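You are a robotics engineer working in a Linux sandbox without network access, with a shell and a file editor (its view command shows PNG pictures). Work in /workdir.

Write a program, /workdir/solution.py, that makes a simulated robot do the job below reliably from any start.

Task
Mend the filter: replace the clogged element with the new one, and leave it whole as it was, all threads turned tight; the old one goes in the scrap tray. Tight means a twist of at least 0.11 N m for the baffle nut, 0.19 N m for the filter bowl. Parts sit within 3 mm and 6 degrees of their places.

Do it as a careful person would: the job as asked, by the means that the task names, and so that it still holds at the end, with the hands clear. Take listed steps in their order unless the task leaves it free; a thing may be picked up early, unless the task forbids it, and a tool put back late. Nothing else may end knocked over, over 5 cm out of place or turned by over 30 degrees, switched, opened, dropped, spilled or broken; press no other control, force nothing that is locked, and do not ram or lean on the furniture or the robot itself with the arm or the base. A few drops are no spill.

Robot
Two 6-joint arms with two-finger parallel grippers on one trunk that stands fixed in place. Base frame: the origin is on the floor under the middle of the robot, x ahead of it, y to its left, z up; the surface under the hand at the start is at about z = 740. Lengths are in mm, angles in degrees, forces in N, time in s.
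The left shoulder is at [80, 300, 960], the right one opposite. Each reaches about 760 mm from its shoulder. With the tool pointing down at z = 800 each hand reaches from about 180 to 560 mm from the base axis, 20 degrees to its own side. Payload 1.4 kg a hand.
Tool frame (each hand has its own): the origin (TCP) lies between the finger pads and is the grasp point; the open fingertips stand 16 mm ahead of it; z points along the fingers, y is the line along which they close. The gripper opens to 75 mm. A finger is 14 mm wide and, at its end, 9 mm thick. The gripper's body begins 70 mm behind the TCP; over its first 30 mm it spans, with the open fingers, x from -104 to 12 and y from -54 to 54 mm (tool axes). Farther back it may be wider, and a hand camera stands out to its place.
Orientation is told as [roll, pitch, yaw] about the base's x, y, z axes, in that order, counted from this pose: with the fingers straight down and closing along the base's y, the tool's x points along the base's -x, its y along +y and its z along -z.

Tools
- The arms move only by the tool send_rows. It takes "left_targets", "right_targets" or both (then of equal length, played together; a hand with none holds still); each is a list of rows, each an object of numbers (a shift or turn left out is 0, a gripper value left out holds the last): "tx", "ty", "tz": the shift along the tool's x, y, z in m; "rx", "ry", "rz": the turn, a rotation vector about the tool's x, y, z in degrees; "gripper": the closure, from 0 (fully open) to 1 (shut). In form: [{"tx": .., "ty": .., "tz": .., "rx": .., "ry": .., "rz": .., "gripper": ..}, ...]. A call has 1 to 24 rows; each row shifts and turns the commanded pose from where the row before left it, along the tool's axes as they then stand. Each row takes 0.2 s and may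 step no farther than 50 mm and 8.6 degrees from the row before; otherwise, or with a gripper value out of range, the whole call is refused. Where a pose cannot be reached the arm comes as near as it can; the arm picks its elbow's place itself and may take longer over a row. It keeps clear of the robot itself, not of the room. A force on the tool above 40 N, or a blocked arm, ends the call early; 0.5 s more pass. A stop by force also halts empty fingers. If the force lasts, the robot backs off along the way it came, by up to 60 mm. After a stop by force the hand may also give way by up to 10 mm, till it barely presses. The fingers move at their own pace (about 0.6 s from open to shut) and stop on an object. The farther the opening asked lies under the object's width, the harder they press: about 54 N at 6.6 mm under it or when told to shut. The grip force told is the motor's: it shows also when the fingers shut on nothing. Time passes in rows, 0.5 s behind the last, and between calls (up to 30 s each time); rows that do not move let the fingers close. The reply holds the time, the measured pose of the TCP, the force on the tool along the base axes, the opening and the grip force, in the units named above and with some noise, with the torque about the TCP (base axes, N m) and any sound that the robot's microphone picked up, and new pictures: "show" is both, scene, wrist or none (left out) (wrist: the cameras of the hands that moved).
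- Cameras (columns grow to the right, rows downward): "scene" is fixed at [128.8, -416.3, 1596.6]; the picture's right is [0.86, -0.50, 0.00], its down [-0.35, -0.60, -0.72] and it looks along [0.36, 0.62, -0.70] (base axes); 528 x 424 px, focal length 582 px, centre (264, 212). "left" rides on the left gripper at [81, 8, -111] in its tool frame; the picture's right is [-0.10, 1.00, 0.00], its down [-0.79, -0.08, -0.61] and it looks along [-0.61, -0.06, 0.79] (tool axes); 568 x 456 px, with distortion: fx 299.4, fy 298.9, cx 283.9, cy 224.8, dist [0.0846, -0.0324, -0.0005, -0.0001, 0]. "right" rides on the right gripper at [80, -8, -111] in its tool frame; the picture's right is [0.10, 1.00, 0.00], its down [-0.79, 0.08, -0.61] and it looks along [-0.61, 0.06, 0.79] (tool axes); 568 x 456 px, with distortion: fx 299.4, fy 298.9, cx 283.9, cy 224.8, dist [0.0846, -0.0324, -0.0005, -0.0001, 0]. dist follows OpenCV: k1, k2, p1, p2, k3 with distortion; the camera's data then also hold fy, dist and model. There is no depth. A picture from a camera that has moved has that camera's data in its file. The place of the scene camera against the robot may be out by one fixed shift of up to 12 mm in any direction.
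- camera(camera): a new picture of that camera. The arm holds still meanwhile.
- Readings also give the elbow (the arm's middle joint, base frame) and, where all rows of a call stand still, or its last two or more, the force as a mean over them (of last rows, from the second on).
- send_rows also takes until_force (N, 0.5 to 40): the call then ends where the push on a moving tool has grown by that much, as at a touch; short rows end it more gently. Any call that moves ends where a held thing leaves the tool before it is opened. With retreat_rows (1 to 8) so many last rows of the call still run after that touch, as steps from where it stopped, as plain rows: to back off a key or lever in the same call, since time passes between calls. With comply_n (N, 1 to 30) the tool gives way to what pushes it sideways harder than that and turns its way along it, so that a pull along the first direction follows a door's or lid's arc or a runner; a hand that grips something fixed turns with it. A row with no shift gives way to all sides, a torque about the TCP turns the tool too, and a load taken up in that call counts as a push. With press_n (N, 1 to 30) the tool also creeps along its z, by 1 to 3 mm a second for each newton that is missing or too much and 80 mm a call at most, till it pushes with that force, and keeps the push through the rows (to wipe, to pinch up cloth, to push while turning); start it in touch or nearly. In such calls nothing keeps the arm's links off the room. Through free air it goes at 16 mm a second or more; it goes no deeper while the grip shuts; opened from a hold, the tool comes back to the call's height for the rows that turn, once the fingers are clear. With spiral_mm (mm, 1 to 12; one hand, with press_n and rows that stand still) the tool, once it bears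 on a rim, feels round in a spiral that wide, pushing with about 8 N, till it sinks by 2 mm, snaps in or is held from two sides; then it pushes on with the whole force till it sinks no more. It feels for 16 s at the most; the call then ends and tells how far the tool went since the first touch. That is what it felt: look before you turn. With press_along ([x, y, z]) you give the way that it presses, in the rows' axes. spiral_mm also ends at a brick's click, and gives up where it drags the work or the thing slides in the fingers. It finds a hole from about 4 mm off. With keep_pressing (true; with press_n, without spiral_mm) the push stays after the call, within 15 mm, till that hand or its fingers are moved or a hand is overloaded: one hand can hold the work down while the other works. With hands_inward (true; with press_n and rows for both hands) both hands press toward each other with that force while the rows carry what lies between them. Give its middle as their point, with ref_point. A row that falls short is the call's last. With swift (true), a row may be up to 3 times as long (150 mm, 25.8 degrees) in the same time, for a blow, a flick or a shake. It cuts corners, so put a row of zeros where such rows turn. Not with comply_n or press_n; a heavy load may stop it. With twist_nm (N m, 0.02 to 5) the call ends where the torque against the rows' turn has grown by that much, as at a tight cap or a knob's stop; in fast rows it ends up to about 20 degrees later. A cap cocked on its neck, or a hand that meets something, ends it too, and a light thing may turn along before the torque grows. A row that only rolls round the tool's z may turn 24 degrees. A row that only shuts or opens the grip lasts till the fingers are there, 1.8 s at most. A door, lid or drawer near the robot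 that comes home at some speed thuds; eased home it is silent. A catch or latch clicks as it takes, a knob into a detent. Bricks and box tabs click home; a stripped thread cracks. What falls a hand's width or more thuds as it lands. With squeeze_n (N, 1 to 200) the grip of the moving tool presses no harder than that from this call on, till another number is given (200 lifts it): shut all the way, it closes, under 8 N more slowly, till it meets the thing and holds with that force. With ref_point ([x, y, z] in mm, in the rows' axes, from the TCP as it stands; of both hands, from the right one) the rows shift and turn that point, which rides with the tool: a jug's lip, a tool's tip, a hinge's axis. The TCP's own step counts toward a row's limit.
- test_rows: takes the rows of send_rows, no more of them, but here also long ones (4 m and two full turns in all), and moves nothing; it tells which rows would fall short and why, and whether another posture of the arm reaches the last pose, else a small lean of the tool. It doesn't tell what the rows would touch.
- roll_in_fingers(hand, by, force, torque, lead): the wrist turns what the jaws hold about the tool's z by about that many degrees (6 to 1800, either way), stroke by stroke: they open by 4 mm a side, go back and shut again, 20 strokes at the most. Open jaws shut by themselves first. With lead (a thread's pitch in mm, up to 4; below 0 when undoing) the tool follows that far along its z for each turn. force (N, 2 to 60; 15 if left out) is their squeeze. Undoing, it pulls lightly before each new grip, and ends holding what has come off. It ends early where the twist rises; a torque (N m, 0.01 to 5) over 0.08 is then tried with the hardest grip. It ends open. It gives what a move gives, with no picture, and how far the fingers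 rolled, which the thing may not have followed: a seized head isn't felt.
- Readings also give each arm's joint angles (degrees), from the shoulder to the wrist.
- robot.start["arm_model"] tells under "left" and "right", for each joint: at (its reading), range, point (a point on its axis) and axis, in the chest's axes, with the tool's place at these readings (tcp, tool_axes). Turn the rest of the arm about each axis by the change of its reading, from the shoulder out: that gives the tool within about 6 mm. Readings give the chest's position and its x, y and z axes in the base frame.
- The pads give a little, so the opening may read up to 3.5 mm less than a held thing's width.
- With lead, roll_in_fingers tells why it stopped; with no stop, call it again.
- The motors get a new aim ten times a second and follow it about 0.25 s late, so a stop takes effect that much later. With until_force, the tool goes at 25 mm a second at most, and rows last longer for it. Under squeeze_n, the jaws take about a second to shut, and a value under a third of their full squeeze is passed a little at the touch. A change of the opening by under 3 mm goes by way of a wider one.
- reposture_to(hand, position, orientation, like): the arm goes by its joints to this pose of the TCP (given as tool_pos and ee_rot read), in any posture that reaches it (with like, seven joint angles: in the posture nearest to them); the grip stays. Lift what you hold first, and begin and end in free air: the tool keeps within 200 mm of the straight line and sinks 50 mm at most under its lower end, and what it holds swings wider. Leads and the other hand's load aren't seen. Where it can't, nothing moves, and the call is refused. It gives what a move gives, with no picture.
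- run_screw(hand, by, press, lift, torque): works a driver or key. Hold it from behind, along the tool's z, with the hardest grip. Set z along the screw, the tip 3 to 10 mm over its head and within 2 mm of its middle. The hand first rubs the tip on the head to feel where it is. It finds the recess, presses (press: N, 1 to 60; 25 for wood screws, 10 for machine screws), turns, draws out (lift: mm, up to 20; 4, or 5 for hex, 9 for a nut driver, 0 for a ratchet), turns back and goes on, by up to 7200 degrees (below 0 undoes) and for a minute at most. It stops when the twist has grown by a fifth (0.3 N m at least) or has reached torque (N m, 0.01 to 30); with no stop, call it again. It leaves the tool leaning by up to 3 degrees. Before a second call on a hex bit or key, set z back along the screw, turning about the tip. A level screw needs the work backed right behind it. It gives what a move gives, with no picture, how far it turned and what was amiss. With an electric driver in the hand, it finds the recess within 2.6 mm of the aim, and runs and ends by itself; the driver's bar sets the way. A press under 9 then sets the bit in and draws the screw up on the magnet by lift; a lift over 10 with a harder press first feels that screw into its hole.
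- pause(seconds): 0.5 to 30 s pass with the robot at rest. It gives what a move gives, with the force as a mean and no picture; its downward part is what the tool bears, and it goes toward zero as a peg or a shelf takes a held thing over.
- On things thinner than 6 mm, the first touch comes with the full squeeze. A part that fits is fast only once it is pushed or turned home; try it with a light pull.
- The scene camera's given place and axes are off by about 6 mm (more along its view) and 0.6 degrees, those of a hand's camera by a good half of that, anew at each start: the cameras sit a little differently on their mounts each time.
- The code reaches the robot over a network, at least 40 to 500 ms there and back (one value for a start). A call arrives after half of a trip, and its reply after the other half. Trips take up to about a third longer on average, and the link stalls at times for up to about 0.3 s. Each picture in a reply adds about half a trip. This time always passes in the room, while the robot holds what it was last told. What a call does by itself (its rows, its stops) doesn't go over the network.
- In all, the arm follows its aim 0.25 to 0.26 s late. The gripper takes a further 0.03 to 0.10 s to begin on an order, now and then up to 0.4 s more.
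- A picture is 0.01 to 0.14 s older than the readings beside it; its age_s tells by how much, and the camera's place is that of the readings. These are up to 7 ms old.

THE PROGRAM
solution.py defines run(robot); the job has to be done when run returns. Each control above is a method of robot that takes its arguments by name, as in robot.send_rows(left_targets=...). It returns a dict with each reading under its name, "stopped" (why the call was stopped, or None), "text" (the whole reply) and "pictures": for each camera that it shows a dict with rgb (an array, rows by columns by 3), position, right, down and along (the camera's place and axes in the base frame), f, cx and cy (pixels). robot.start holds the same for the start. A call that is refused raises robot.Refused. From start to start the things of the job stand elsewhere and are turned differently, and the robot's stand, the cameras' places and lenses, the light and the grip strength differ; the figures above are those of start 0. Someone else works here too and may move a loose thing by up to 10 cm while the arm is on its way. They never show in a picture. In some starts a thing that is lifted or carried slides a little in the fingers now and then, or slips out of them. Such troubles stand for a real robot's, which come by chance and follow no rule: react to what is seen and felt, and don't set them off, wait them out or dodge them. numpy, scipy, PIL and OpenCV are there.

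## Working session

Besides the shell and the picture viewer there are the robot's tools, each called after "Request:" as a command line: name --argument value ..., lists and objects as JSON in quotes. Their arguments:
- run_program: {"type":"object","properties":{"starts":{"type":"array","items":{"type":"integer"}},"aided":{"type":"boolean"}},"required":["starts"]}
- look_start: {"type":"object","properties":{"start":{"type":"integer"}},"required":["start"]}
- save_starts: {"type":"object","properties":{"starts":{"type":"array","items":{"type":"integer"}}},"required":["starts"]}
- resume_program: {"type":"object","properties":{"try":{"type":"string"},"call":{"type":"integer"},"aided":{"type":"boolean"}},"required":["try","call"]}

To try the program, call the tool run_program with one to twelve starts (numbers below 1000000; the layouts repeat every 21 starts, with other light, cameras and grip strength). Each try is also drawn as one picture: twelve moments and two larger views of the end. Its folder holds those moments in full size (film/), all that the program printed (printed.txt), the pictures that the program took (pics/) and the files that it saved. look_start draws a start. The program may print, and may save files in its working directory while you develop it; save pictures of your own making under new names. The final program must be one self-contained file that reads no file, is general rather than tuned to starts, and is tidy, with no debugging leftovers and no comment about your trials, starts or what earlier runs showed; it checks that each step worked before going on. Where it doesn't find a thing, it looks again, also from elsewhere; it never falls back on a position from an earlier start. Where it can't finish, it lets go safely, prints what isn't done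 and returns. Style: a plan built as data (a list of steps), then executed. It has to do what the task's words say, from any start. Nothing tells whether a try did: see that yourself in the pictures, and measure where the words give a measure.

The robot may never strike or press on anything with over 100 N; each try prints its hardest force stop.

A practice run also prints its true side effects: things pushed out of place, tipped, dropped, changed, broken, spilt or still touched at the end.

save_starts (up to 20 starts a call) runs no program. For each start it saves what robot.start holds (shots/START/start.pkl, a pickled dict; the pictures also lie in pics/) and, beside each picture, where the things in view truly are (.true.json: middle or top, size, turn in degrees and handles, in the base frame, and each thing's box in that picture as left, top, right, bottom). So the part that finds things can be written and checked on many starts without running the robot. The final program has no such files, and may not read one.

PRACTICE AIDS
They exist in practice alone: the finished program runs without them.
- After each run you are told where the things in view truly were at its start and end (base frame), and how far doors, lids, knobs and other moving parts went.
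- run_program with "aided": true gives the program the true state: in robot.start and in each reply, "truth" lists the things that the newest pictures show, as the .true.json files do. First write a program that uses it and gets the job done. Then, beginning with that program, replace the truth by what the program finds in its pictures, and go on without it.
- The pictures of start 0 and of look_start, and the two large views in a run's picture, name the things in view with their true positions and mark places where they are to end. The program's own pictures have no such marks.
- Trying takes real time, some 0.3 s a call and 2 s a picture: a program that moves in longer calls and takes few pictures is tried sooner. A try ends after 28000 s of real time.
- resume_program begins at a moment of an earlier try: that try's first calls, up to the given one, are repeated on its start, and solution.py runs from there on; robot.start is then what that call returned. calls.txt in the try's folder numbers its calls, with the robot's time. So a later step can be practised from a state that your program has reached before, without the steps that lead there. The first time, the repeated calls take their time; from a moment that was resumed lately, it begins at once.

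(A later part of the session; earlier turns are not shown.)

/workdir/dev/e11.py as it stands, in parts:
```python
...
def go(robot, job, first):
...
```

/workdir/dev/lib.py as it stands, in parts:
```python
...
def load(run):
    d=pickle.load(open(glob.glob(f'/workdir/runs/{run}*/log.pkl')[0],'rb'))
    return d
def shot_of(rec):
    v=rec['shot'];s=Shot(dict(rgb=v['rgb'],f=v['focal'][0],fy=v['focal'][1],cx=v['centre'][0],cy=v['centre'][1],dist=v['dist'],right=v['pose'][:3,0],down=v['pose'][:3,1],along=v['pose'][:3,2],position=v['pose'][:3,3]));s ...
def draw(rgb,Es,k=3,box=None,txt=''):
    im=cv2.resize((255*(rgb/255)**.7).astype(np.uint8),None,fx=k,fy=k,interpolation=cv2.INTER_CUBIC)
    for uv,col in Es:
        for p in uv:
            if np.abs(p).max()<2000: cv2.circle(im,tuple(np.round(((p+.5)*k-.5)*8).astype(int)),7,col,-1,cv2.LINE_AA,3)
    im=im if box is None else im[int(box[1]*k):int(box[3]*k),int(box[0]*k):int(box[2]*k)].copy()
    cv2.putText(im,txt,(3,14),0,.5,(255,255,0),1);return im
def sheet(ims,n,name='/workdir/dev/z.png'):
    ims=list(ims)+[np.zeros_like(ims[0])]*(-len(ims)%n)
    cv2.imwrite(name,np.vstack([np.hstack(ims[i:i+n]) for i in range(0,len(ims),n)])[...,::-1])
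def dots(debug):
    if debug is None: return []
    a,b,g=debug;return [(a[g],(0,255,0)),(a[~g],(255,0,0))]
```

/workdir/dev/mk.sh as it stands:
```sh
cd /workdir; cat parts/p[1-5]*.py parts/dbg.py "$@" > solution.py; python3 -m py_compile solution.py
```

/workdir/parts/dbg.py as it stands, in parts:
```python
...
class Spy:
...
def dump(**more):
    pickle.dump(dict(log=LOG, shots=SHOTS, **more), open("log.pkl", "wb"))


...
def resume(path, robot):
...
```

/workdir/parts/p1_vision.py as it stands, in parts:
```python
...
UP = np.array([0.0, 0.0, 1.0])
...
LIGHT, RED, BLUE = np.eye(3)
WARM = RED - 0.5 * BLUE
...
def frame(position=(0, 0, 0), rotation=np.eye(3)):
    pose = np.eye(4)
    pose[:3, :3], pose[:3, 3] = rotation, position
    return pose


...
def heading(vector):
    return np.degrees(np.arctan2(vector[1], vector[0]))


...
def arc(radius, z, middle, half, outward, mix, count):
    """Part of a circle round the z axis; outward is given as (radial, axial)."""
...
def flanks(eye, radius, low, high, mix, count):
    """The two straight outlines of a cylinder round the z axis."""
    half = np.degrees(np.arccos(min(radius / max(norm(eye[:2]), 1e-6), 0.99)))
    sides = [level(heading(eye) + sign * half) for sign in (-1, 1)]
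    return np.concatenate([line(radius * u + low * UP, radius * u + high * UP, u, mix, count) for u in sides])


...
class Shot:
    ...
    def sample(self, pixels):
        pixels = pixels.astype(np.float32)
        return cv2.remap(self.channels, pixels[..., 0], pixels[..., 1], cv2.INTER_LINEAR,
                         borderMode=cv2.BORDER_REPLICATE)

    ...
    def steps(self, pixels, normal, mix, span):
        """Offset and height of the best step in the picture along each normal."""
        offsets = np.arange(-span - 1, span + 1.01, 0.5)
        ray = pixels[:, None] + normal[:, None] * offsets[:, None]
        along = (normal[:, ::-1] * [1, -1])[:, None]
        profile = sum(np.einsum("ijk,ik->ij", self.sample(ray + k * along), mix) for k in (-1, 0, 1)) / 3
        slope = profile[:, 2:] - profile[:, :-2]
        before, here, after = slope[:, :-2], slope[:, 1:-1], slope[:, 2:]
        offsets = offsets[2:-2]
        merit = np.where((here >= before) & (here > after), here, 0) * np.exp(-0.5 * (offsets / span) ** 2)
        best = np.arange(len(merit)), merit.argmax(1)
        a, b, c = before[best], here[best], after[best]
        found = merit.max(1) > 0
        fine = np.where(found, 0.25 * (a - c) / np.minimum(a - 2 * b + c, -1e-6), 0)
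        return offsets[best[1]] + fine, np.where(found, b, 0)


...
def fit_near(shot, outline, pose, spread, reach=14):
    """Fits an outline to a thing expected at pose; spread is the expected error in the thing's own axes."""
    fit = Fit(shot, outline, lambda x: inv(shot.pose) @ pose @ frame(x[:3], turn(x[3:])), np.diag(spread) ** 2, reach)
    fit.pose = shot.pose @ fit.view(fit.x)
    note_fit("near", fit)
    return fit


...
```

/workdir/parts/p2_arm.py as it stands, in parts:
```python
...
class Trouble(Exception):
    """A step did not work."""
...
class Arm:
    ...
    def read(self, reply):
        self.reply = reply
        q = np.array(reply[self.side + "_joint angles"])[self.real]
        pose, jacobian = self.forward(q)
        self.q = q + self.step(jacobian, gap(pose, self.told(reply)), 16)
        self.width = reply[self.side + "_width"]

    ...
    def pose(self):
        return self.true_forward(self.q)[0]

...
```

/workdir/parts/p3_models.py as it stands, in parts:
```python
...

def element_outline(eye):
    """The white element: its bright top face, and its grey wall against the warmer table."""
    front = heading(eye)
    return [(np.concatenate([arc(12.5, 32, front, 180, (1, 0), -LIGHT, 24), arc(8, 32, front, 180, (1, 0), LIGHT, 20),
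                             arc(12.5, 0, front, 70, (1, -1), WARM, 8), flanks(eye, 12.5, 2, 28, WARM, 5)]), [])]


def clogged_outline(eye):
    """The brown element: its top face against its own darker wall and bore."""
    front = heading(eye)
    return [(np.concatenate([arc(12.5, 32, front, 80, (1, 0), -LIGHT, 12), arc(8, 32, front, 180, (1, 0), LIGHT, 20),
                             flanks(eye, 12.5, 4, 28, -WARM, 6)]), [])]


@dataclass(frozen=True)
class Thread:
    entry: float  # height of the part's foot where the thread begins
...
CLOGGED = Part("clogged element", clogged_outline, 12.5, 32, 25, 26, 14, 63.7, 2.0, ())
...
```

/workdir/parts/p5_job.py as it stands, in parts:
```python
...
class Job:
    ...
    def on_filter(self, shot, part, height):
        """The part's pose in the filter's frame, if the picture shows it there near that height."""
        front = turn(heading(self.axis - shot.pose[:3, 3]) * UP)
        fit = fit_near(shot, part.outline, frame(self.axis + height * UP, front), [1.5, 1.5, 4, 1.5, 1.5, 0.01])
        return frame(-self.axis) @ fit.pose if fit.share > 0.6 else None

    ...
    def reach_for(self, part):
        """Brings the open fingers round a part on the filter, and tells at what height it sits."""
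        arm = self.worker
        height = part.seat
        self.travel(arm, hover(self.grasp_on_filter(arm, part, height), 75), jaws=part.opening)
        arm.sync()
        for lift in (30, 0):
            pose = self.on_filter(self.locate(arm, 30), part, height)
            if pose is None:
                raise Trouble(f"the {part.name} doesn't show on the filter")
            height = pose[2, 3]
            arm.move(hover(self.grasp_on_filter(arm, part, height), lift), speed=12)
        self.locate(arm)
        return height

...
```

```bash
cd /workdir; cat runs/018*/printed.txt | cut -c1-200 | tail -n +18 | head -n 170
```

```text
  180 t=457.3 r p=[ 220.41 -188.65  988.71] lead=[-0.11  0.23 -0.45  0.44  0.34  0.47] F=[-0.6, -1.4, -1.2] T=[0.02, -0.03, 0.03] w=74.8 g=0.0  
  fit#3 locate x=[-4.07 -3.44 -3.55  0.02  0.51 -1.65] share=1.00 n=76 merit=0.94
    tray? (603.7500610351562, 68.75) (130.81475830078125, 106.0660171508789) 45.0 523
  fit#3 near x=[ 2.18  0.41  0.02  0.67 -0.35  0.  ] share=0.89 n=55 merit=0.80
CHECKPOINT 1 call 181
===== 1 set_aside ['baffle nut']
    best_pose left merit -25.0 at [390.  50. 758.] yaw -37 tilt 30
  182 t=461.1 r p=[ 287.1  -320.63  977.55] lead=[-0.06  0.17 -0.55 -0.91 -0.45 -0.01] F=[-0.6, -0.6, -0.3] T=[-0.02, 0.02, 0.02] w=74.8 g=0.1  
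  183 t=464.4 l p=[334.2   90.97 883.52] lead=[ 0.01  1.02  0.32 -0.83  0.4  -0.74] F=[-0.1, 0.0, 0.8] T=[-0.02, 0.05, 0.02] w=30.9 g=25.6  
  fit#4 near x=[-1.01  0.03 -0.12  0.1  -0.17  0.  ] share=0.97 n=33 merit=0.96
  185 t=466.9 l p=[362.97  69.34 813.91] lead=[-0.16  0.83 -1.03 -1.14 -0.27 -0.76] F=[-2.1, 0.6, 0.2] T=[0.0, 0.03, 0.01] w=30.9 g=25.9  
  fit#5 near x=[-0.18  0.02  0.11  0.01  0.13 -0.  ] share=1.00 n=34 merit=0.98
  187 t=469.2 l p=[384.34  53.09 762.56] lead=[ 0.08  0.96 -1.2  -0.66  0.57 -0.67] F=[-1.2, 0.5, 1.6] T=[0.02, 0.03, 0.02] w=30.9 g=25.7  
  188 t=470.9 l p=[385.46  52.99 758.99] lead=[-0.2   2.65 -1.11 -3.07  0.05 -0.17] F=[-6.4, 4.8, 10.9] T=[-0.04, 0.02, -0.05] w=30.9 g=25.5  
  189 t=471.7 l p=[385.35  52.58 759.72] lead=[-0.05  0.12  0.02 -0.1   0.02  0.02] F=[-1.6, 1.0, 5.5] T=[-0.03, 0.01, -0.02] w=30.9 g=25.2  
  190 t=472.9 l p=[385.16  52.33 760.  ] lead=[-0.08  0.17  0.   -0.12  0.06  0.01] F=[-0.8, -0.3, -0.1] T=[0.02, 0.01, 0.01] w=59.5 g=0.1  
  191 t=475.2 l p=[354.34  75.8  841.39] lead=[ 0.04 -0.98  0.67  1.12  0.04  0.07] F=[0.6, -0.4, 0.2] T=[-0.05, -0.01, 0.0] w=59.5 g=0.0  
  fit#6 near x=[-5.79  2.68  2.55 -0.   -0.06 -0.  ] share=1.00 n=48 merit=0.98
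CHECKPOINT 2 call 192
===== 2 take_off ['clogged element']
  193 t=478.7 l p=[409.61 -28.35 901.83] lead=[ 0.33  1.   -1.03 -0.54 -0.19 -0.45] F=[-1.2, 1.4, 0.1] T=[-0.03, 0.05, 0.02] w=53.7 g=0.1  
  194 t=479.6 l p=[409.9  -28.02 901.97] lead=[ 0.05  0.02  0.   -0.01 -0.02 -0.02] F=[0.3, 1.3, 0.4] T=[0.0, 0.0, -0.03] w=53.7 g=0.2  
  fit#7 locate x=[-0.16  1.47 -1.93  0.46  0.09  0.04] share=0.96 n=75 merit=0.92
  fit#7 near x=[-0.24  0.29  0.79  0.39 -1.25 -0.  ] share=0.64 n=28 merit=0.54
  196 t=481.9 l p=[423.29 -42.44 857.27] lead=[ 0.28  1.28 -1.45 -0.74 -0.32 -0.16] F=[-1.8, 2.6, 0.6] T=[0.0, 0.02, 0.01] w=53.7 g=0.1  
  fit#8 locate x=[ 0.7   0.56 -0.12  0.13 -0.02  0.18] share=0.96 n=77 merit=0.87
  fit#8 near x=[-0.23  0.25 -0.8   0.74 -0.54  0.  ] share=0.52 n=23 merit=0.44
Traceback (most recent call last):
  File "solution.py", line 1376, in run
    go(robot, job, 0)
    ~~^^^^^^^^^^^^^^^
  File "solution.py", line 1365, in go
    getattr(job, name)(*args)
    ~~~~~~~~~~~~~~~~~~^^^^^^^
  File "solution.py", line 1113, in take_off
    height = self.reach_for(part)
  File "solution.py", line 1064, in reach_for
    raise Trouble(f"the {part.name} doesn't show on the filter")
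<run_path>.Trouble: the clogged element doesn't show on the filter
```

```bash
cd /workdir && cat dev/sh.py dev/lib.py | head -90; python3 dev/sh.py 018 2 3 140 60 420 330 1 7 8
```

```text
# sh.py run ncols scale x0 y0 x1 y1 dots idx...
import sys;sys.path.insert(0,'/workdir/dev')
from lib import *
d=load(sys.argv[1]);n=int(sys.argv[2]);k=float(sys.argv[3]);box=list(map(int,sys.argv[4:8]));ims=[]
for i in map(int,sys.argv[9:]):
    r=d['shots'][i];ims.append(draw(r['shot']['rgb'],[e for f in r['fits'] for e in dots(f[2])] if sys.argv[8]=='1' else [],k,box,f"{i} t={r['time']}"))
sheet(ims,n)
import pickle,sys,glob
for f in sorted(glob.glob('/workdir/parts/p*.py'))+['/workdir/parts/dbg.py']: exec(compile(open(f).read(),f,'exec'))
class Fake:
    def __init__(s,start): s.start=start
def start_of(n): return pickle.load(open(f'/workdir/shots/{n}/start.pkl','rb'))
def load(run):
    d=pickle.load(open(glob.glob(f'/workdir/runs/{run}*/log.pkl')[0],'rb'))
    return d
def shot_of(rec):
    v=rec['shot'];s=Shot(dict(rgb=v['rgb'],f=v['focal'][0],fy=v['focal'][1],cx=v['centre'][0],cy=v['centre'][1],dist=v['dist'],right=v['pose'][:3,0],down=v['pose'][:3,1],along=v['pose'][:3,2],position=v['pose'][:3,3]));s.hidden=v['hidden'];return s
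def draw(rgb,Es,k=3,box=None,txt=''):
    im=cv2.resize((255*(rgb/255)**.7).astype(np.uint8),None,fx=k,fy=k,interpolation=cv2.INTER_CUBIC)
    for uv,col in Es:
        for p in uv:
            if np.abs(p).max()<2000: cv2.circle(im,tuple(np.round(((p+.5)*k-.5)*8).astype(int)),7,col,-1,cv2.LINE_AA,3)
    im=im if box is None else im[int(box[1]*k):int(box[3]*k),int(box[0]*k):int(box[2]*k)].copy()
    cv2.putText(im,txt,(3,14),0,.5,(255,255,0),1);return im
def sheet(ims,n,name='/workdir/dev/z.png'):
    ims=list(ims)+[np.zeros_like(ims[0])]*(-len(ims)%n)
    cv2.imwrite(name,np.vstack([np.hstack(ims[i:i+n]) for i in range(0,len(ims),n)])[...,::-1])
def dots(debug):
    if debug is None: return []
    a,b,g=debug;return [(a[g],(0,255,0)),(a[~g],(255,0,0))]
```

View /workdir/dev/z.png

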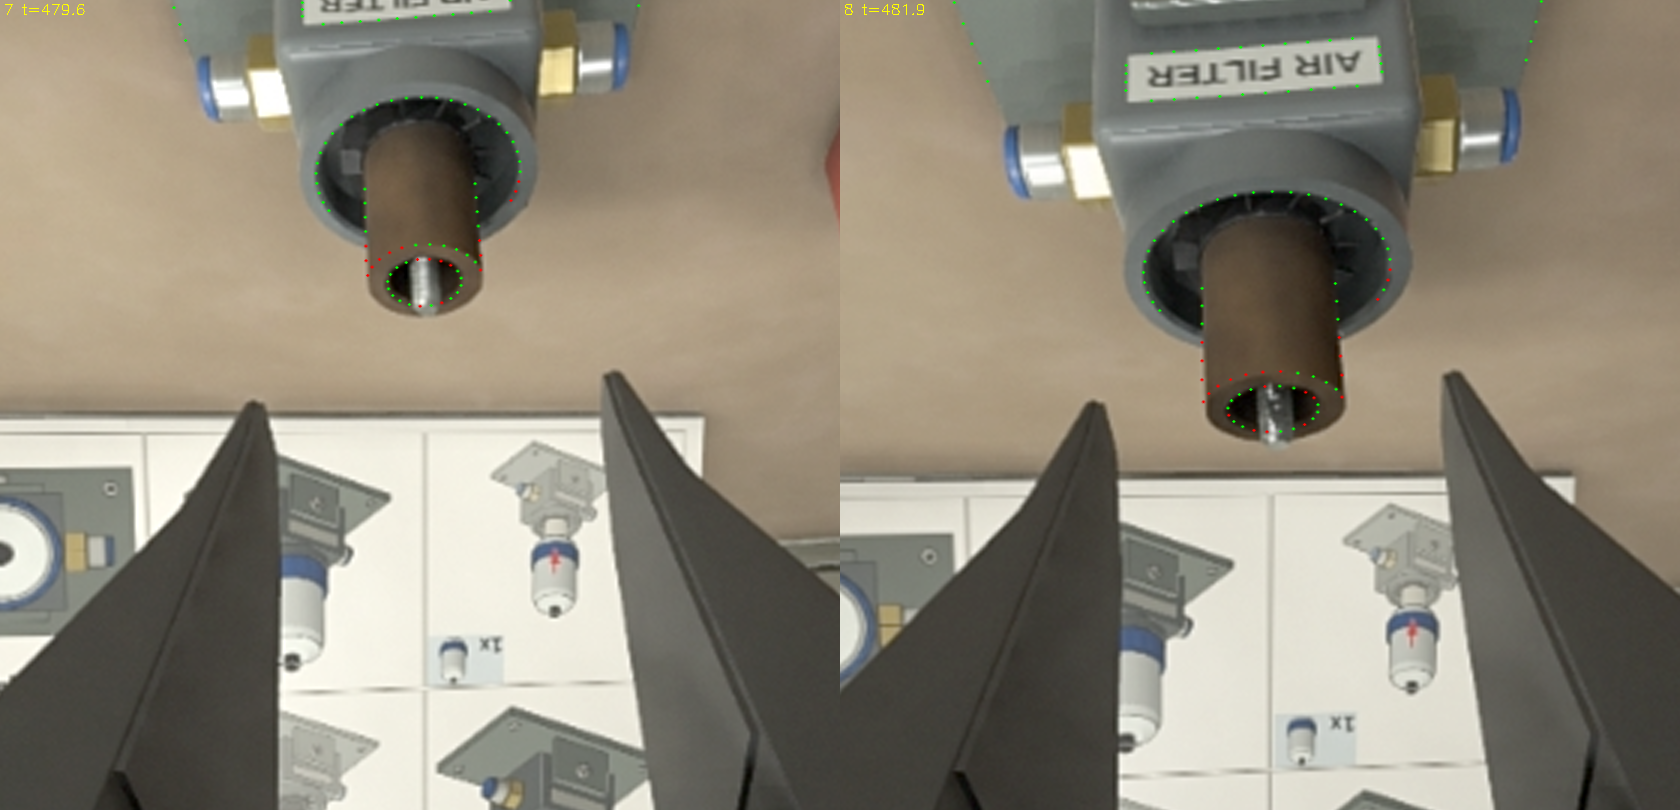

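```bash
cd /workdir && python3 - <<'E'
s=open('parts/p3_models.py').read()
a=s.index("def clogged_outline"); b=s.index("@dataclass(frozen=True)\nclass Thread")
s=s[:a]+'''def clogged_outline(eye):
    """The brown element: its upper part against the lighter table, and its dark bore."""
    front = heading(eye)
    return [(np.concatenate([arc(12.5, 32, front + 180, 85, (1, 1), LIGHT, 18), arc(8, 32, front, 180, (1, 0), LIGHT, 20),
                             flanks(eye, 12.5, 20, 31, LIGHT, 4)]), [])]


'''+s[b:]
open('parts/p3_models.py','w').write(s)
s=open('parts/p5_job.py').read()
s=s.replace('''            if pose is None:
                raise Trouble(f"the {part.name} doesn't show on the filter")
            height = pose[2, 3]
''','''            if part.thread and pose is not None:
                height = np.clip(pose[2, 3], part.seat, part.thread.entry)
''')
open('parts/p5_job.py','w').write(s)
E
cat > dev/t.py <<'E'
import sys;sys.path.insert(0,'/workdir/dev')
from lib import *
d=load('018')
job=resume("018*/cp_2.pkl",None)
for i in (7,8):
    r=d['shots'][i];s=shot_of(r)
    s.pose=job.bench.filter@inv(r['fits'][0][1])
    print(job.on_filter(s,CLOGGED,63.7))
    f=fit_near(s,clogged_outline,frame(job.axis+63.7*UP),[1.5,1.5,4,1.5,1.5,.01]);print(f.share,f.x)
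E
python3 dev/t.py
cat dev/e11.py | sed '/^def run/,$d' > dev/steps.py
cat > dev/res.sh <<'E'
# res.sh run step : make a program that resumes at a checkpoint
cd /workdir; cat dev/steps.py > dev/e12.py; cat >> dev/e12.py <<EE
def run(robot):
    robot = Spy(robot)
    try:
        job = resume("$1*/cp_$2.pkl", robot)
        go(robot, job, $2)
    finally:
        dump()
EE
sh dev/mk.sh dev/e12.py; grep "CHECKPOINT $2 " runs/$1*/printed.txt
E
sh dev/res.sh 018 2; tail -n 5 runs/018*/calls.txt | cut -c1-150; grep -n "^19[0-3]" runs/018*/calls.txt | cut -c1-150
```

```text
  fit#-1 near x=[-0.05  0.21  0.26 -0.06 -1.46  0.  ] share=0.83 n=38 merit=0.81
[[ 0.69  0.72 -0.02  0.12]
 [-0.72  0.69  0.02  0.18]
 [ 0.03 -0.    1.   63.96]
 [ 0.    0.    0.    1.  ]]
  fit#-1 near x=[ 0.12  0.17  0.25 -1.1  -0.94 -0.  ] share=0.83 n=38 merit=0.81
0.8260869565217391 [ 0.12  0.17  0.25 -1.1  -0.94 -0.  ]
  fit#-1 near x=[ 0.01  0.17 -0.08  0.   -1.05  0.  ] share=0.78 n=36 merit=0.76
[[ 0.69  0.72 -0.01  0.14]
 [-0.72  0.69  0.01  0.11]
 [ 0.02  0.    1.   63.62]
 [ 0.    0.    0.    1.  ]]
  fit#-1 near x=[ 0.14  0.11 -0.08 -0.77 -0.72  0.  ] share=0.78 n=36 merit=0.75
0.782608695652174 [ 0.14  0.11 -0.08 -0.77 -0.72  0.  ]
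CHECKPOINT 2 call 192
193 478.7 s send_rows
194 479.6 s reposture_to
195 479.7 s camera
196 481.9 s send_rows
197 482.0 s camera
190:190 472.9 s send_rows
191:191 475.2 s send_rows
192:192 475.3 s camera
193:193 478.7 s send_rows
```

Request:
resume_program --try "runs/018_start3" --call 192 --aided true

```text
start 3: the program crashed; ended at 521 s after 30 calls; force stops 0; side effects: none; picture: runs/019_start3/film.png
truly, at the start (base frame, mm): element middle [283.0, -1.0, 756.0], turned -79.0 degrees; baffle nut middle [437.0, -55.0, 842.0], turned -135.0 degrees; filter bowl middle [437.0, -55.0, 844.0], turned -135.0 degrees; scrap tray top [600.0, 65.0, 744.0], turned -135.0 degrees; leaflet middle [600.0, -344.0, 873.0], turned -143.0 degrees; scrap tray middle [600.0, 65.0, 757.0], turned -135.0 degrees
truly, at the end (base frame, mm): element middle [283.0, -1.0, 756.0], turned -79.0 degrees; baffle nut middle [386.0, 54.0, 746.0], turned -151.0 degrees; filter bowl middle [226.0, -67.0, 786.0], turned -131.0 degrees; clogged element middle [609.0, 63.0, 760.0], turned -115.0 degrees; scrap tray top [600.0, 65.0, 744.0], turned -135.0 degrees; scrap tray middle [600.0, 65.0, 757.0], turned -135.0 degrees; leaflet middle [600.0, -344.0, 873.0], turned -143.0 degrees
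99.3 l p=[580.19  77.56 826.38] lead=[ 0.15  1.28 -1.23  0.82 -0.58  0.09] F=[-3.5, 2.1, -0.4] T=[-0.02, -0.04, 0.01] w=24.4 g=14.4  
  fit#5 near x=[-0.6  -0.06  0.25 -0.32  0.04  0.  ] share=0.63 n=19 merit=0.58
  210 t=501.6 l p=[605.48  69.53 774.84] lead=[-0.04  1.7  -1.95  1.22 -0.08  0.1 ] F=[-4.2, 1.1, -0.2] T=[0.0, -0.05, -0.02] w=24.4 g=14.4  
  211 t=503.4 l p=[611.16  64.46 765.72] lead=[ 0.11  1.13 -0.27  0.61 -0.12  0.04] F=[-2.7, 1.7, 0.9] T=[0.0, -0.03, 0.0] w=24.4 g=14.8  
  212 t=504.3 l p=[612.46  64.68 767.24] lead=[ 0.06 -0.26  0.82 -0.4  -0.01  0.03] F=[-0.4, 0.5, -0.2] T=[0.0, -0.02, -0.02] w=24.4 g=14.6  
  213 t=505.5 l p=[612.62  64.52 767.41] lead=[ 0.06 -0.34  1.03 -0.5  -0.01  0.03] F=[0.4, -1.3, 0.1] T=[0.0, 0.0, 0.02] w=54.3 g=0.1  
  214 t=507.7 l p=[576.07  80.37 845.36] lead=[ 0.03 -1.66  1.22  0.48  0.03 -0.  ] F=[3.0, -1.0, 0.3] T=[0.0, -0.02, -0.04] w=54.3 g=0.0  
CHECKPOINT 4 call 215
===== 4 fetch ['new element']
  216 t=512.1 l p=[225.7   75.72 991.96] lead=[ 0.28 -0.61  0.78  0.77  0.44  0.45] F=[1.2, -0.1, 0.8] T=[0.0, -0.01, -0.03] w=54.3 g=0.1  
  fit#7 locate x=[ 0.4   0.74  0.89 -0.35 -0.23 -0.11] share=1.00 n=83 merit=0.96
  fit#7 near x=[ 0.81  0.5  -0.2   0.1  -0.09  0.  ] share=0.92 n=57 merit=0.78
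    best_pose left merit -8.0 at [282.62  -0.99 765.8 ] yaw -84 tilt 30
  218 t=517.1 l p=[275.93  63.17 882.32] lead=[ 0.41  0.84  0.78 -1.16 -0.26  0.02] F=[-0.6, 0.1, 0.9] T=[0.07, -0.02, 0.04] w=54.3 g=0.0  
  219 t=517.9 l p=[276.41  63.47 882.51] lead=[ 0.1   0.02  0.02 -0.01  0.   -0.  ] F=[0.3, -0.5, 0.0] T=[0.04, -0.01, 0.01] w=54.3 g=0.1  
  fit#8 near x=[-1.46  0.31  1.84 -0.75 -0.21  0.  ] share=0.89 n=55 merit=0.73
  221 t=520.9 l p=[278.11  21.01 803.7 ] lead=[ 0.31  1.09 -0.96 -1.03  0.42  0.48] F=[-1.0, 1.2, 0.3] T=[0.03, 0.06, -0.03] w=54.3 g=0.0  
  fit#9 near x=[-1.17 -0.05  0.04 -0.23 -0.08 -0.  ] share=0.65 n=40 merit=0.56
Traceback (most recent call last):
  File "solution.py", line 1372, in run
    go(robot, job, 2)
    ~~^^^^^^^^^^^^^^^
  File "solution.py", line 1364, in go
    getattr(job, name)(*args)
    ~~~~~~~~~~~~~~~~~~^^^^^^^
  File "solution.py", line 994, in fetch
    raise Trouble(f"the {part.name} has been moved")
<run_path>.Trouble: the new element has been moved
```

```bash
cd /workdir; cat runs/019*/printed.txt | cut -c1-200 | head -n 170
```

```text
CHECKPOINT 2 call 192
===== 2 take_off ['clogged element']
  193 t=478.4 l p=[409.81 -27.81 901.65] lead=[ 0.34  1.01 -1.08 -0.54 -0.38 -0.58] F=[-2.7, 1.4, -1.6] T=[0.01, 0.0, 0.02] w=53.7 g=0.0  
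  194 t=479.2 l p=[410.35 -27.7  902.18] lead=[ 0.03  0.04  0.04  0.02 -0.08 -0.02] F=[-1.0, 0.0, 0.3] T=[0.01, 0.01, -0.03] w=53.7 g=0.1  
  fit#0 locate x=[-0.22  1.61 -1.79  0.42  0.09  0.09] share=0.97 n=77 merit=0.89
  fit#0 near x=[ 0.01  0.28  0.14  0.13 -1.46  0.  ] share=0.91 n=42 merit=0.82
  196 t=481.7 l p=[423.45 -42.28 856.41] lead=[ 0.3   1.16 -1.22 -1.   -0.34 -0.65] F=[-2.2, 1.4, 0.9] T=[0.04, 0.03, 0.02] w=53.7 g=0.0  
  fit#1 locate x=[ 1.06  0.14 -0.    0.01 -0.09  0.19] share=0.91 n=73 merit=0.84
  fit#1 near x=[-0.1   0.31  0.07  0.19 -0.86 -0.  ] share=0.78 n=36 merit=0.78
  198 t=483.9 l p=[435.33 -51.96 826.71] lead=[ 0.26  1.03 -0.87 -1.31  0.34 -0.78] F=[-1.4, 2.1, -0.1] T=[0.0, 0.04, 0.05] w=53.7 g=0.1  
  fit#2 locate x=[-0.4  -0.14 -0.41 -0.13 -0.04 -0.11] share=0.92 n=85 merit=0.82
  200 t=485.5 l p=[436.58 -53.96 828.11] lead=[ 0.08 -1.22  0.01 -1.51 -0.43 -0.04] F=[-0.4, -0.4, -1.0] T=[0.02, 0.0, -0.02] w=53.7 g=0.0  
  201 t=486.6 l p=[437.56 -55.21 828.94] lead=[ 0.01 -1.38  0.09 -1.41 -0.45  0.01] F=[-0.7, 0.4, -1.1] T=[0.02, 0.02, 0.02] w=53.7 g=0.1  
  202 t=489.6 l p=[438.51 -57.22 830.  ] lead=[-0.05 -1.34  0.1  -0.92 -0.38 -0.  ] F=[0.9, -0.3, 0.0] T=[0.03, 0.0, 0.01] w=24.4 g=14.8  
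  203 t=491.9 l p=[439.67 -56.68 883.27] lead=[ 0.29 -1.69 -1.26  1.43  0.45  0.21] F=[0.3, -0.5, 0.0] T=[-0.01, -0.02, -0.03] w=24.4 g=14.4  
  204 t=493.1 l p=[437.13 -56.41 890.54] lead=[ 0.26 -1.66 -1.3   0.92 -0.37 -0.06] F=[-0.5, 0.4, -1.9] T=[-0.03, -0.06, 0.02] w=24.4 g=15.0  
  fit#3 locate x=[-0.63  0.54 -0.9   0.17  0.07  0.01] share=0.95 n=39 merit=0.88
  fit#3 near x=[-0.43 -0.51  1.5   0.01 -0.9   0.  ] share=0.70 n=21 merit=0.65
CHECKPOINT 3 call 205
===== 3 scrap ['clogged element']
  206 t=496.7 l p=[544.78  95.35 893.37] lead=[-0.03  0.82 -1.01 -1.12  0.3   0.09] F=[-2.6, 1.0, -1.5] T=[0.03, 0.0, 0.01] w=24.4 g=14.2  
  fit#4 near x=[-0.95  0.34  0.44 -0.54 -3.54 -0.  ] share=0.61 n=19 merit=0.59
  208 t=499.3 l p=[580.19  77.56 826.38] lead=[ 0.15  1.28 -1.23  0.82 -0.58  0.09] F=[-3.5, 2.1, -0.4] T=[-0.02, -0.04, 0.01] w=24.4 g=14.4  
  fit#5 near x=[-0.6  -0.06  0.25 -0.32  0.04  0.  ] share=0.63 n=19 merit=0.58
  210 t=501.6 l p=[605.48  69.53 774.84] lead=[-0.04  1.7  -1.95  1.22 -0.08  0.1 ] F=[-4.2, 1.1, -0.2] T=[0.0, -0.05, -0.02] w=24.4 g=14.4  
  211 t=503.4 l p=[611.16  64.46 765.72] lead=[ 0.11  1.13 -0.27  0.61 -0.12  0.04] F=[-2.7, 1.7, 0.9] T=[0.0, -0.03, 0.0] w=24.4 g=14.8  
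  212 t=504.3 l p=[612.46  64.68 767.24] lead=[ 0.06 -0.26  0.82 -0.4  -0.01  0.03] F=[-0.4, 0.5, -0.2] T=[0.0, -0.02, -0.02] w=24.4 g=14.6  
  213 t=505.5 l p=[612.62  64.52 767.41] lead=[ 0.06 -0.34  1.03 -0.5  -0.01  0.03] F=[0.4, -1.3, 0.1] T=[0.0, 0.0, 0.02] w=54.3 g=0.1  
  214 t=507.7 l p=[576.07  80.37 845.36] lead=[ 0.03 -1.66  1.22  0.48  0.03 -0.  ] F=[3.0, -1.0, 0.3] T=[0.0, -0.02, -0.04] w=54.3 g=0.0  
CHECKPOINT 4 call 215
===== 4 fetch ['new element']
  216 t=512.1 l p=[225.7   75.72 991.96] lead=[ 0.28 -0.61  0.78  0.77  0.44  0.45] F=[1.2, -0.1, 0.8] T=[0.0, -0.01, -0.03] w=54.3 g=0.1  
  fit#7 locate x=[ 0.4   0.74  0.89 -0.35 -0.23 -0.11] share=1.00 n=83 merit=0.96
  fit#7 near x=[ 0.81  0.5  -0.2   0.1  -0.09  0.  ] share=0.92 n=57 merit=0.78
    best_pose left merit -8.0 at [282.62  -0.99 765.8 ] yaw -84 tilt 30
  218 t=517.1 l p=[275.93  63.17 882.32] lead=[ 0.41  0.84  0.78 -1.16 -0.26  0.02] F=[-0.6, 0.1, 0.9] T=[0.07, -0.02, 0.04] w=54.3 g=0.0  
  219 t=517.9 l p=[276.41  63.47 882.51] lead=[ 0.1   0.02  0.02 -0.01  0.   -0.  ] F=[0.3, -0.5, 0.0] T=[0.04, -0.01, 0.01] w=54.3 g=0.1  
  fit#8 near x=[-1.46  0.31  1.84 -0.75 -0.21  0.  ] share=0.89 n=55 merit=0.73
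  221 t=520.9 l p=[278.11  21.01 803.7 ] lead=[ 0.31  1.09 -0.96 -1.03  0.42  0.48] F=[-1.0, 1.2, 0.3] T=[0.03, 0.06, -0.03] w=54.3 g=0.0  
  fit#9 near x=[-1.17 -0.05  0.04 -0.23 -0.08 -0.  ] share=0.65 n=40 merit=0.56
Traceback (most recent call last):
  File "solution.py", line 1372, in run
    go(robot, job, 2)
    ~~^^^^^^^^^^^^^^^
  File "solution.py", line 1364, in go
    getattr(job, name)(*args)
    ~~~~~~~~~~~~~~~~~~^^^^^^^
  File "solution.py", line 994, in fetch
    raise Trouble(f"the {part.name} has been moved")
<run_path>.Trouble: the new element has been moved
```

```bash
cd /workdir && python3 dev/sh.py 019 3 1.1 0 0 568 456 1 4 5 6 7 8 9; python3 - <<'E'
import sys;sys.path.insert(0,'/workdir/dev')
from lib import *
d=load('019')
for i,r in enumerate(d['shots']): print(i,r['time'],[(t['name'],t['centre']) for t in r['truth'] if 'centre' in t and t['name'] in('filter bowl','element')])
E
```

```text
0 479.2 [('element', [283.0, -1.0, 756.0]), ('filter bowl', [282.0, -48.0, 786.0])]
1 481.7 [('element', [283.0, -1.0, 756.0]), ('filter bowl', [282.0, -48.0, 786.0])]
2 483.9 [('element', [283.0, -1.0, 756.0]), ('filter bowl', [282.0, -48.0, 786.0])]
3 493.1 [('element', [283.0, -1.0, 756.0]), ('filter bowl', [282.0, -48.0, 786.0])]
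4 496.7 [('element', [283.0, -1.0, 756.0]), ('filter bowl', [282.0, -48.0, 786.0])]
5 499.3 [('element', [283.0, -1.0, 756.0]), ('filter bowl', [282.0, -48.0, 786.0])]
6 507.7 [('element', [283.0, -1.0, 756.0]), ('filter bowl', [282.0, -48.0, 786.0])]
7 512.1 [('element', [283.0, -1.0, 756.0]), ('filter bowl', [282.0, -48.0, 786.0])]
8 517.9 [('element', [283.0, -1.0, 756.0]), ('filter bowl', [282.0, -48.0, 786.0])]
9 520.9 [('element', [283.0, -1.0, 756.0]), ('filter bowl', [226.0, -67.0, 786.0])]
```

View /workdir/dev/z.png

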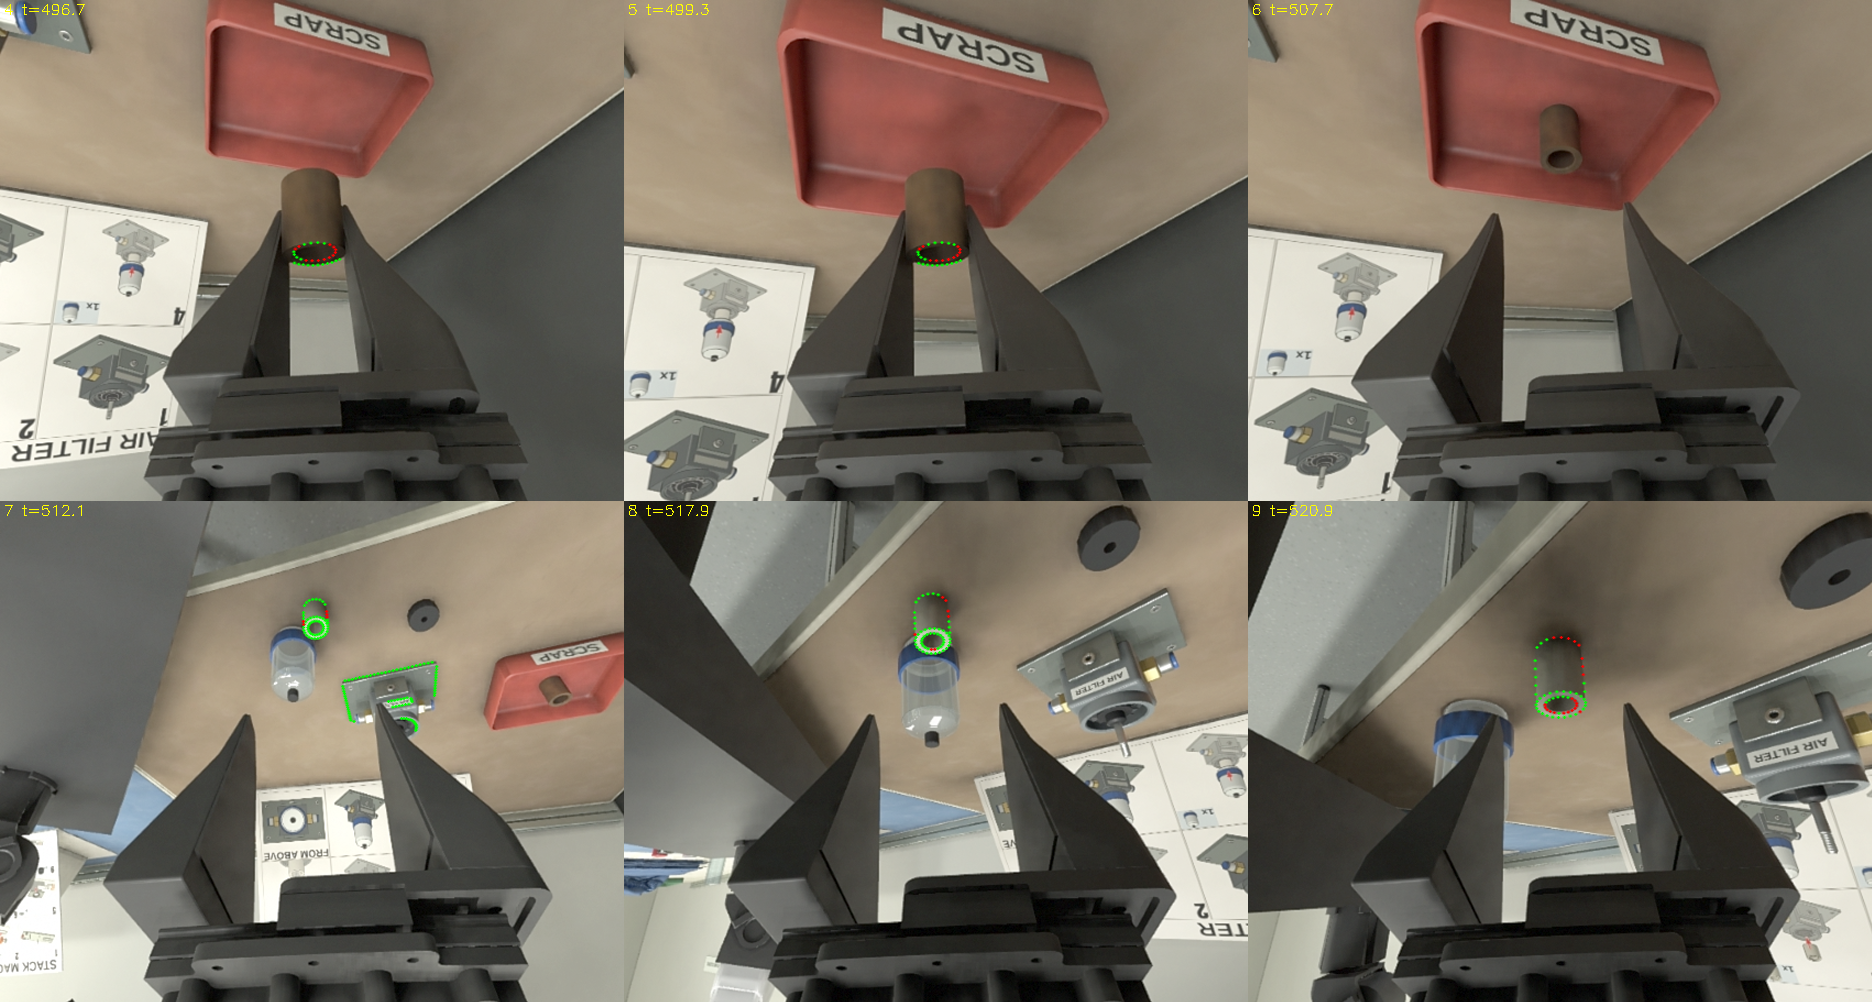

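```bash
cd /workdir && python3 - <<'E'
import sys;sys.path.insert(0,'/workdir/dev')
from lib import *
d=load('019');ims=[]
for i,box in ((7,(240,60,340,180)),(8,(230,55,330,175)),(9,(235,95,335,215))):
    r=d['shots'][i];s=shot_of(r)
    ims.append(draw(r['shot']['rgb'],dots(r['fits'][-1][2]),5,box))
    ims.append(draw(r['shot']['rgb'],[],5,box))
    w=s.channels@WARM; ims.append(draw(np.dstack([np.clip(w*6,0,255)]*3),[],5,box))
sheet([ims[i] for i in (0,3,6,1,4,7,2,5,8)][:9],3)
im=cv2.imread('/workdir/dev/z.png');cv2.imwrite('/workdir/dev/z.png',cv2.resize(im,None,fx=.7,fy=.7,interpolation=cv2.INTER_AREA))
E
```

```text
(no output)
```

View /workdir/dev/z.png

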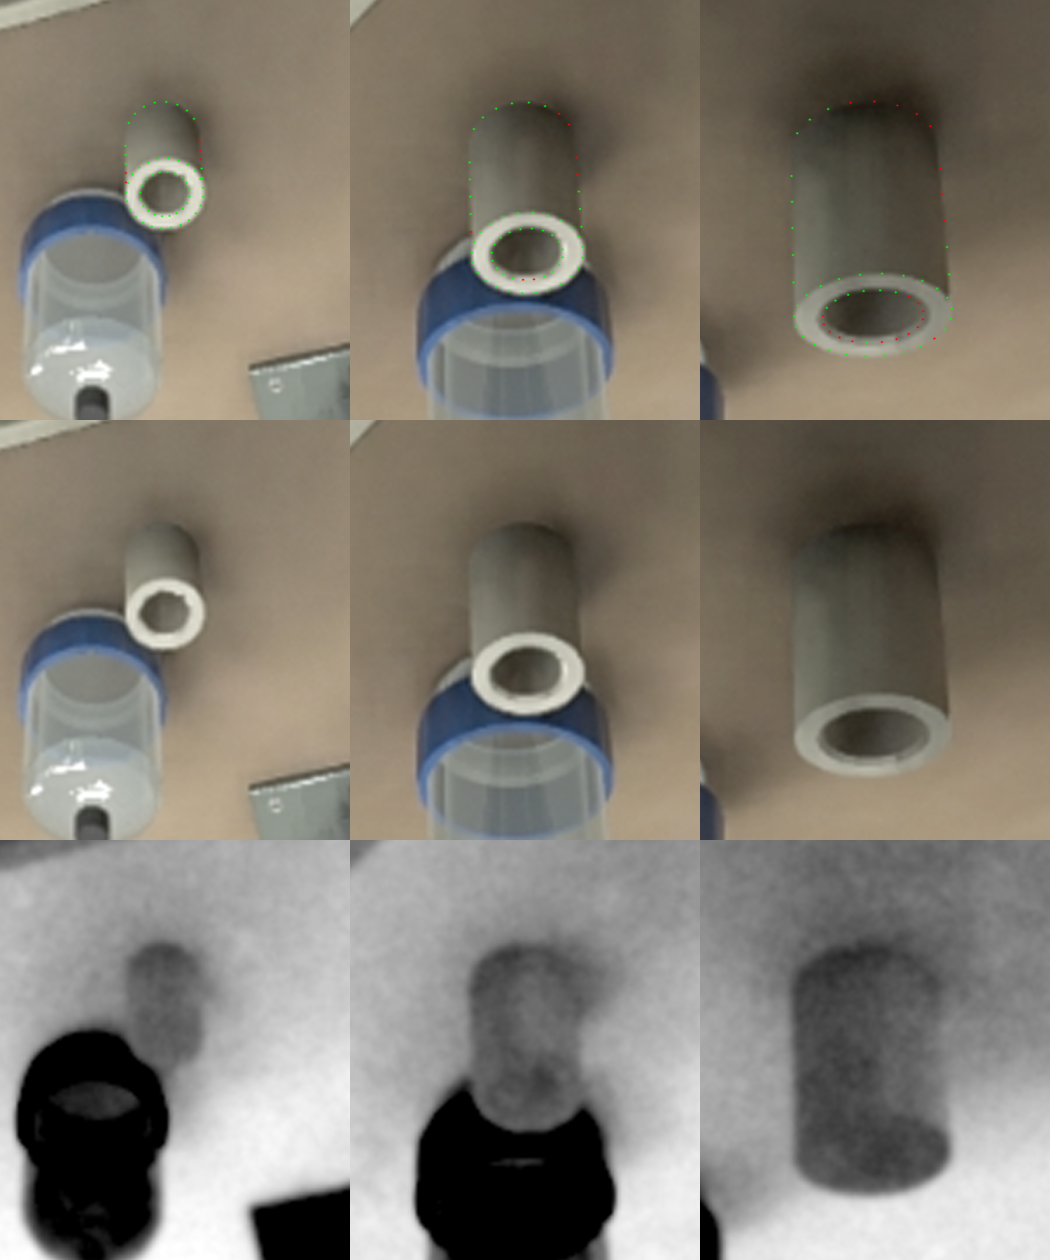

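```bash
cd /workdir && python3 - <<'E'
s=open('parts/p1_vision.py').read()
s=s.replace('''        profile = sum(np.einsum("ijk,ik->ij", self.sample(ray + k * along), mix) for k in (-1, 0, 1)) / 3
''','''        colours = sum(self.sample(ray + k * along) for k in (-1, 0, 1)) / 3
        shade = np.clip(colours[..., 0].mean(1, keepdims=True) / 120, 0.5, 1)
        profile = np.einsum("ijk,ik->ij", colours, mix) / shade
''')
open('parts/p1_vision.py','w').write(s)
s=open('parts/p3_models.py').read()
a=s.index("def element_outline"); b=s.index("def clogged_outline")
s=s[:a]+'''def element_outline(eye):
    """The white element: its bright top face, and its grey wall against the warmer table."""
    front = heading(eye)
    top = [arc(12.5, 32, front, 80, (1, 0), -LIGHT, 11), arc(12.5, 32, front + 180, 100, (1, 0), WARM - LIGHT, 13),
           arc(8.7, 32, front, 180, (1, 0), LIGHT, 20)]
    return [(np.concatenate(top + [arc(12.5, 0, front, 70, (1, -1), WARM, 8), flanks(eye, 12.5, 2, 28, WARM, 5)]), [])]


'''+s[b:]
s=s.replace("arc(8, 32, front, 180, (1, 0), LIGHT, 20),\n                             flanks(eye, 12.5, 20, 31, LIGHT, 4)","flanks(eye, 12.5, 18, 31, LIGHT, 4),\n                             arc(8.7, 32, front, 180, (1, 0), LIGHT, 20)")
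open('parts/p3_models.py','w').write(s)
E
cat > dev/t.py <<'E'
import sys;sys.path.insert(0,'/workdir/dev')
from lib import *
import builtins
note_fit=lambda *a:None
d=load('019')
for rb in (8.3,8.5,8.7,8.9):
  def eo(eye):
    front = heading(eye)
    top = [arc(12.5, 32, front, 80, (1, 0), -LIGHT, 11), arc(12.5, 32, front + 180, 100, (1, 0), WARM - LIGHT, 13),
           arc(rb, 32, front, 180, (1, 0), LIGHT, 20)]
    return [(np.concatenate(top + [arc(12.5, 0, front, 70, (1, -1), WARM, 8), flanks(eye, 12.5, 2, 28, WARM, 5)]), [])]
  for i in (7,8,9):
    s=shot_of(d['shots'][i])
    f=fit_near(s,eo,frame([283,-1,740]),[8,8,4,2,2,.01],20);print(rb,i,round(f.share,2),round(f.merit,2),f.x)
for i in (7,8,9):
    s=shot_of(d['shots'][i])
    print([round(fit_near(s,element_outline,frame([283+dx,-1+dy,740]),[8,8,4,2,2,.01],20).share,2) for dx,dy in ((60,0),(50,20),(-50,0),(30,40),(0,50))])
E
python3 dev/t.py
```

```text
  fit#-1 near x=[-1.57  1.08 -1.54  0.64 -0.   -0.  ] share=0.90 n=56 merit=0.81
8.3 7 0.9 0.81 [-1.57  1.08 -1.54  0.64 -0.   -0.  ]
  fit#-1 near x=[-1.75  0.32  1.52 -0.42 -0.25 -0.  ] share=0.87 n=54 merit=0.81
8.3 8 0.87 0.81 [-1.75  0.32  1.52 -0.42 -0.25 -0.  ]
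  fit#-1 near x=[-3.09 -0.71  1.23 -0.5   0.11 -0.  ] share=0.92 n=57 merit=0.75
8.3 9 0.92 0.75 [-3.09 -0.71  1.23 -0.5   0.11 -0.  ]
  fit#-1 near x=[-1.52  1.   -1.72  0.75  0.17 -0.  ] share=0.87 n=54 merit=0.77
8.5 7 0.87 0.77 [-1.52  1.   -1.72  0.75  0.17 -0.  ]
  fit#-1 near x=[-1.76  0.28  1.4  -0.22 -0.13 -0.  ] share=0.82 n=51 merit=0.80
8.5 8 0.82 0.8 [-1.76  0.28  1.4  -0.22 -0.13 -0.  ]
  fit#-1 near x=[-3.09 -0.58  1.32 -0.45  0.16 -0.  ] share=0.97 n=60 merit=0.81
8.5 9 0.97 0.81 [-3.09 -0.58  1.32 -0.45  0.16 -0.  ]
  fit#-1 near x=[-1.51  0.95 -1.85  0.87  0.29 -0.  ] share=0.82 n=51 merit=0.74
8.7 7 0.82 0.74 [-1.51  0.95 -1.85  0.87  0.29 -0.  ]
  fit#-1 near x=[-1.76  0.02  1.14 -0.09 -0.04 -0.  ] share=0.81 n=50 merit=0.78
8.7 8 0.81 0.78 [-1.76  0.02  1.14 -0.09 -0.04 -0.  ]
  fit#-1 near x=[-3.1  -0.78  1.15 -0.3   0.27 -0.  ] share=0.97 n=60 merit=0.85
8.7 9 0.97 0.85 [-3.1  -0.78  1.15 -0.3   0.27 -0.  ]
  fit#-1 near x=[-1.52  0.91 -1.88  0.87  0.35  0.  ] share=0.79 n=49 merit=0.71
8.9 7 0.79 0.71 [-1.52  0.91 -1.88  0.87  0.35  0.  ]
  fit#-1 near x=[-1.74 -0.08  1.02  0.06  0.04 -0.  ] share=0.79 n=49 merit=0.74
8.9 8 0.79 0.74 [-1.74 -0.08  1.02  0.06  0.04 -0.  ]
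  fit#-1 near x=[-3.1  -1.09  0.91 -0.14  0.33 -0.  ] share=0.97 n=60 merit=0.86
8.9 9 0.97 0.86 [-3.1  -1.09  0.91 -0.14  0.33 -0.  ]
[np.float64(0.19), np.float64(0.06), np.float64(0.29), np.float64(0.1), np.float64(0.27)]
[np.float64(0.23), np.float64(0.21), np.float64(0.13), np.float64(0.13), np.float64(0.23)]
[np.float64(0.19), np.float64(0.26), np.float64(0.39), np.float64(0.13), np.float64(0.19)]
```

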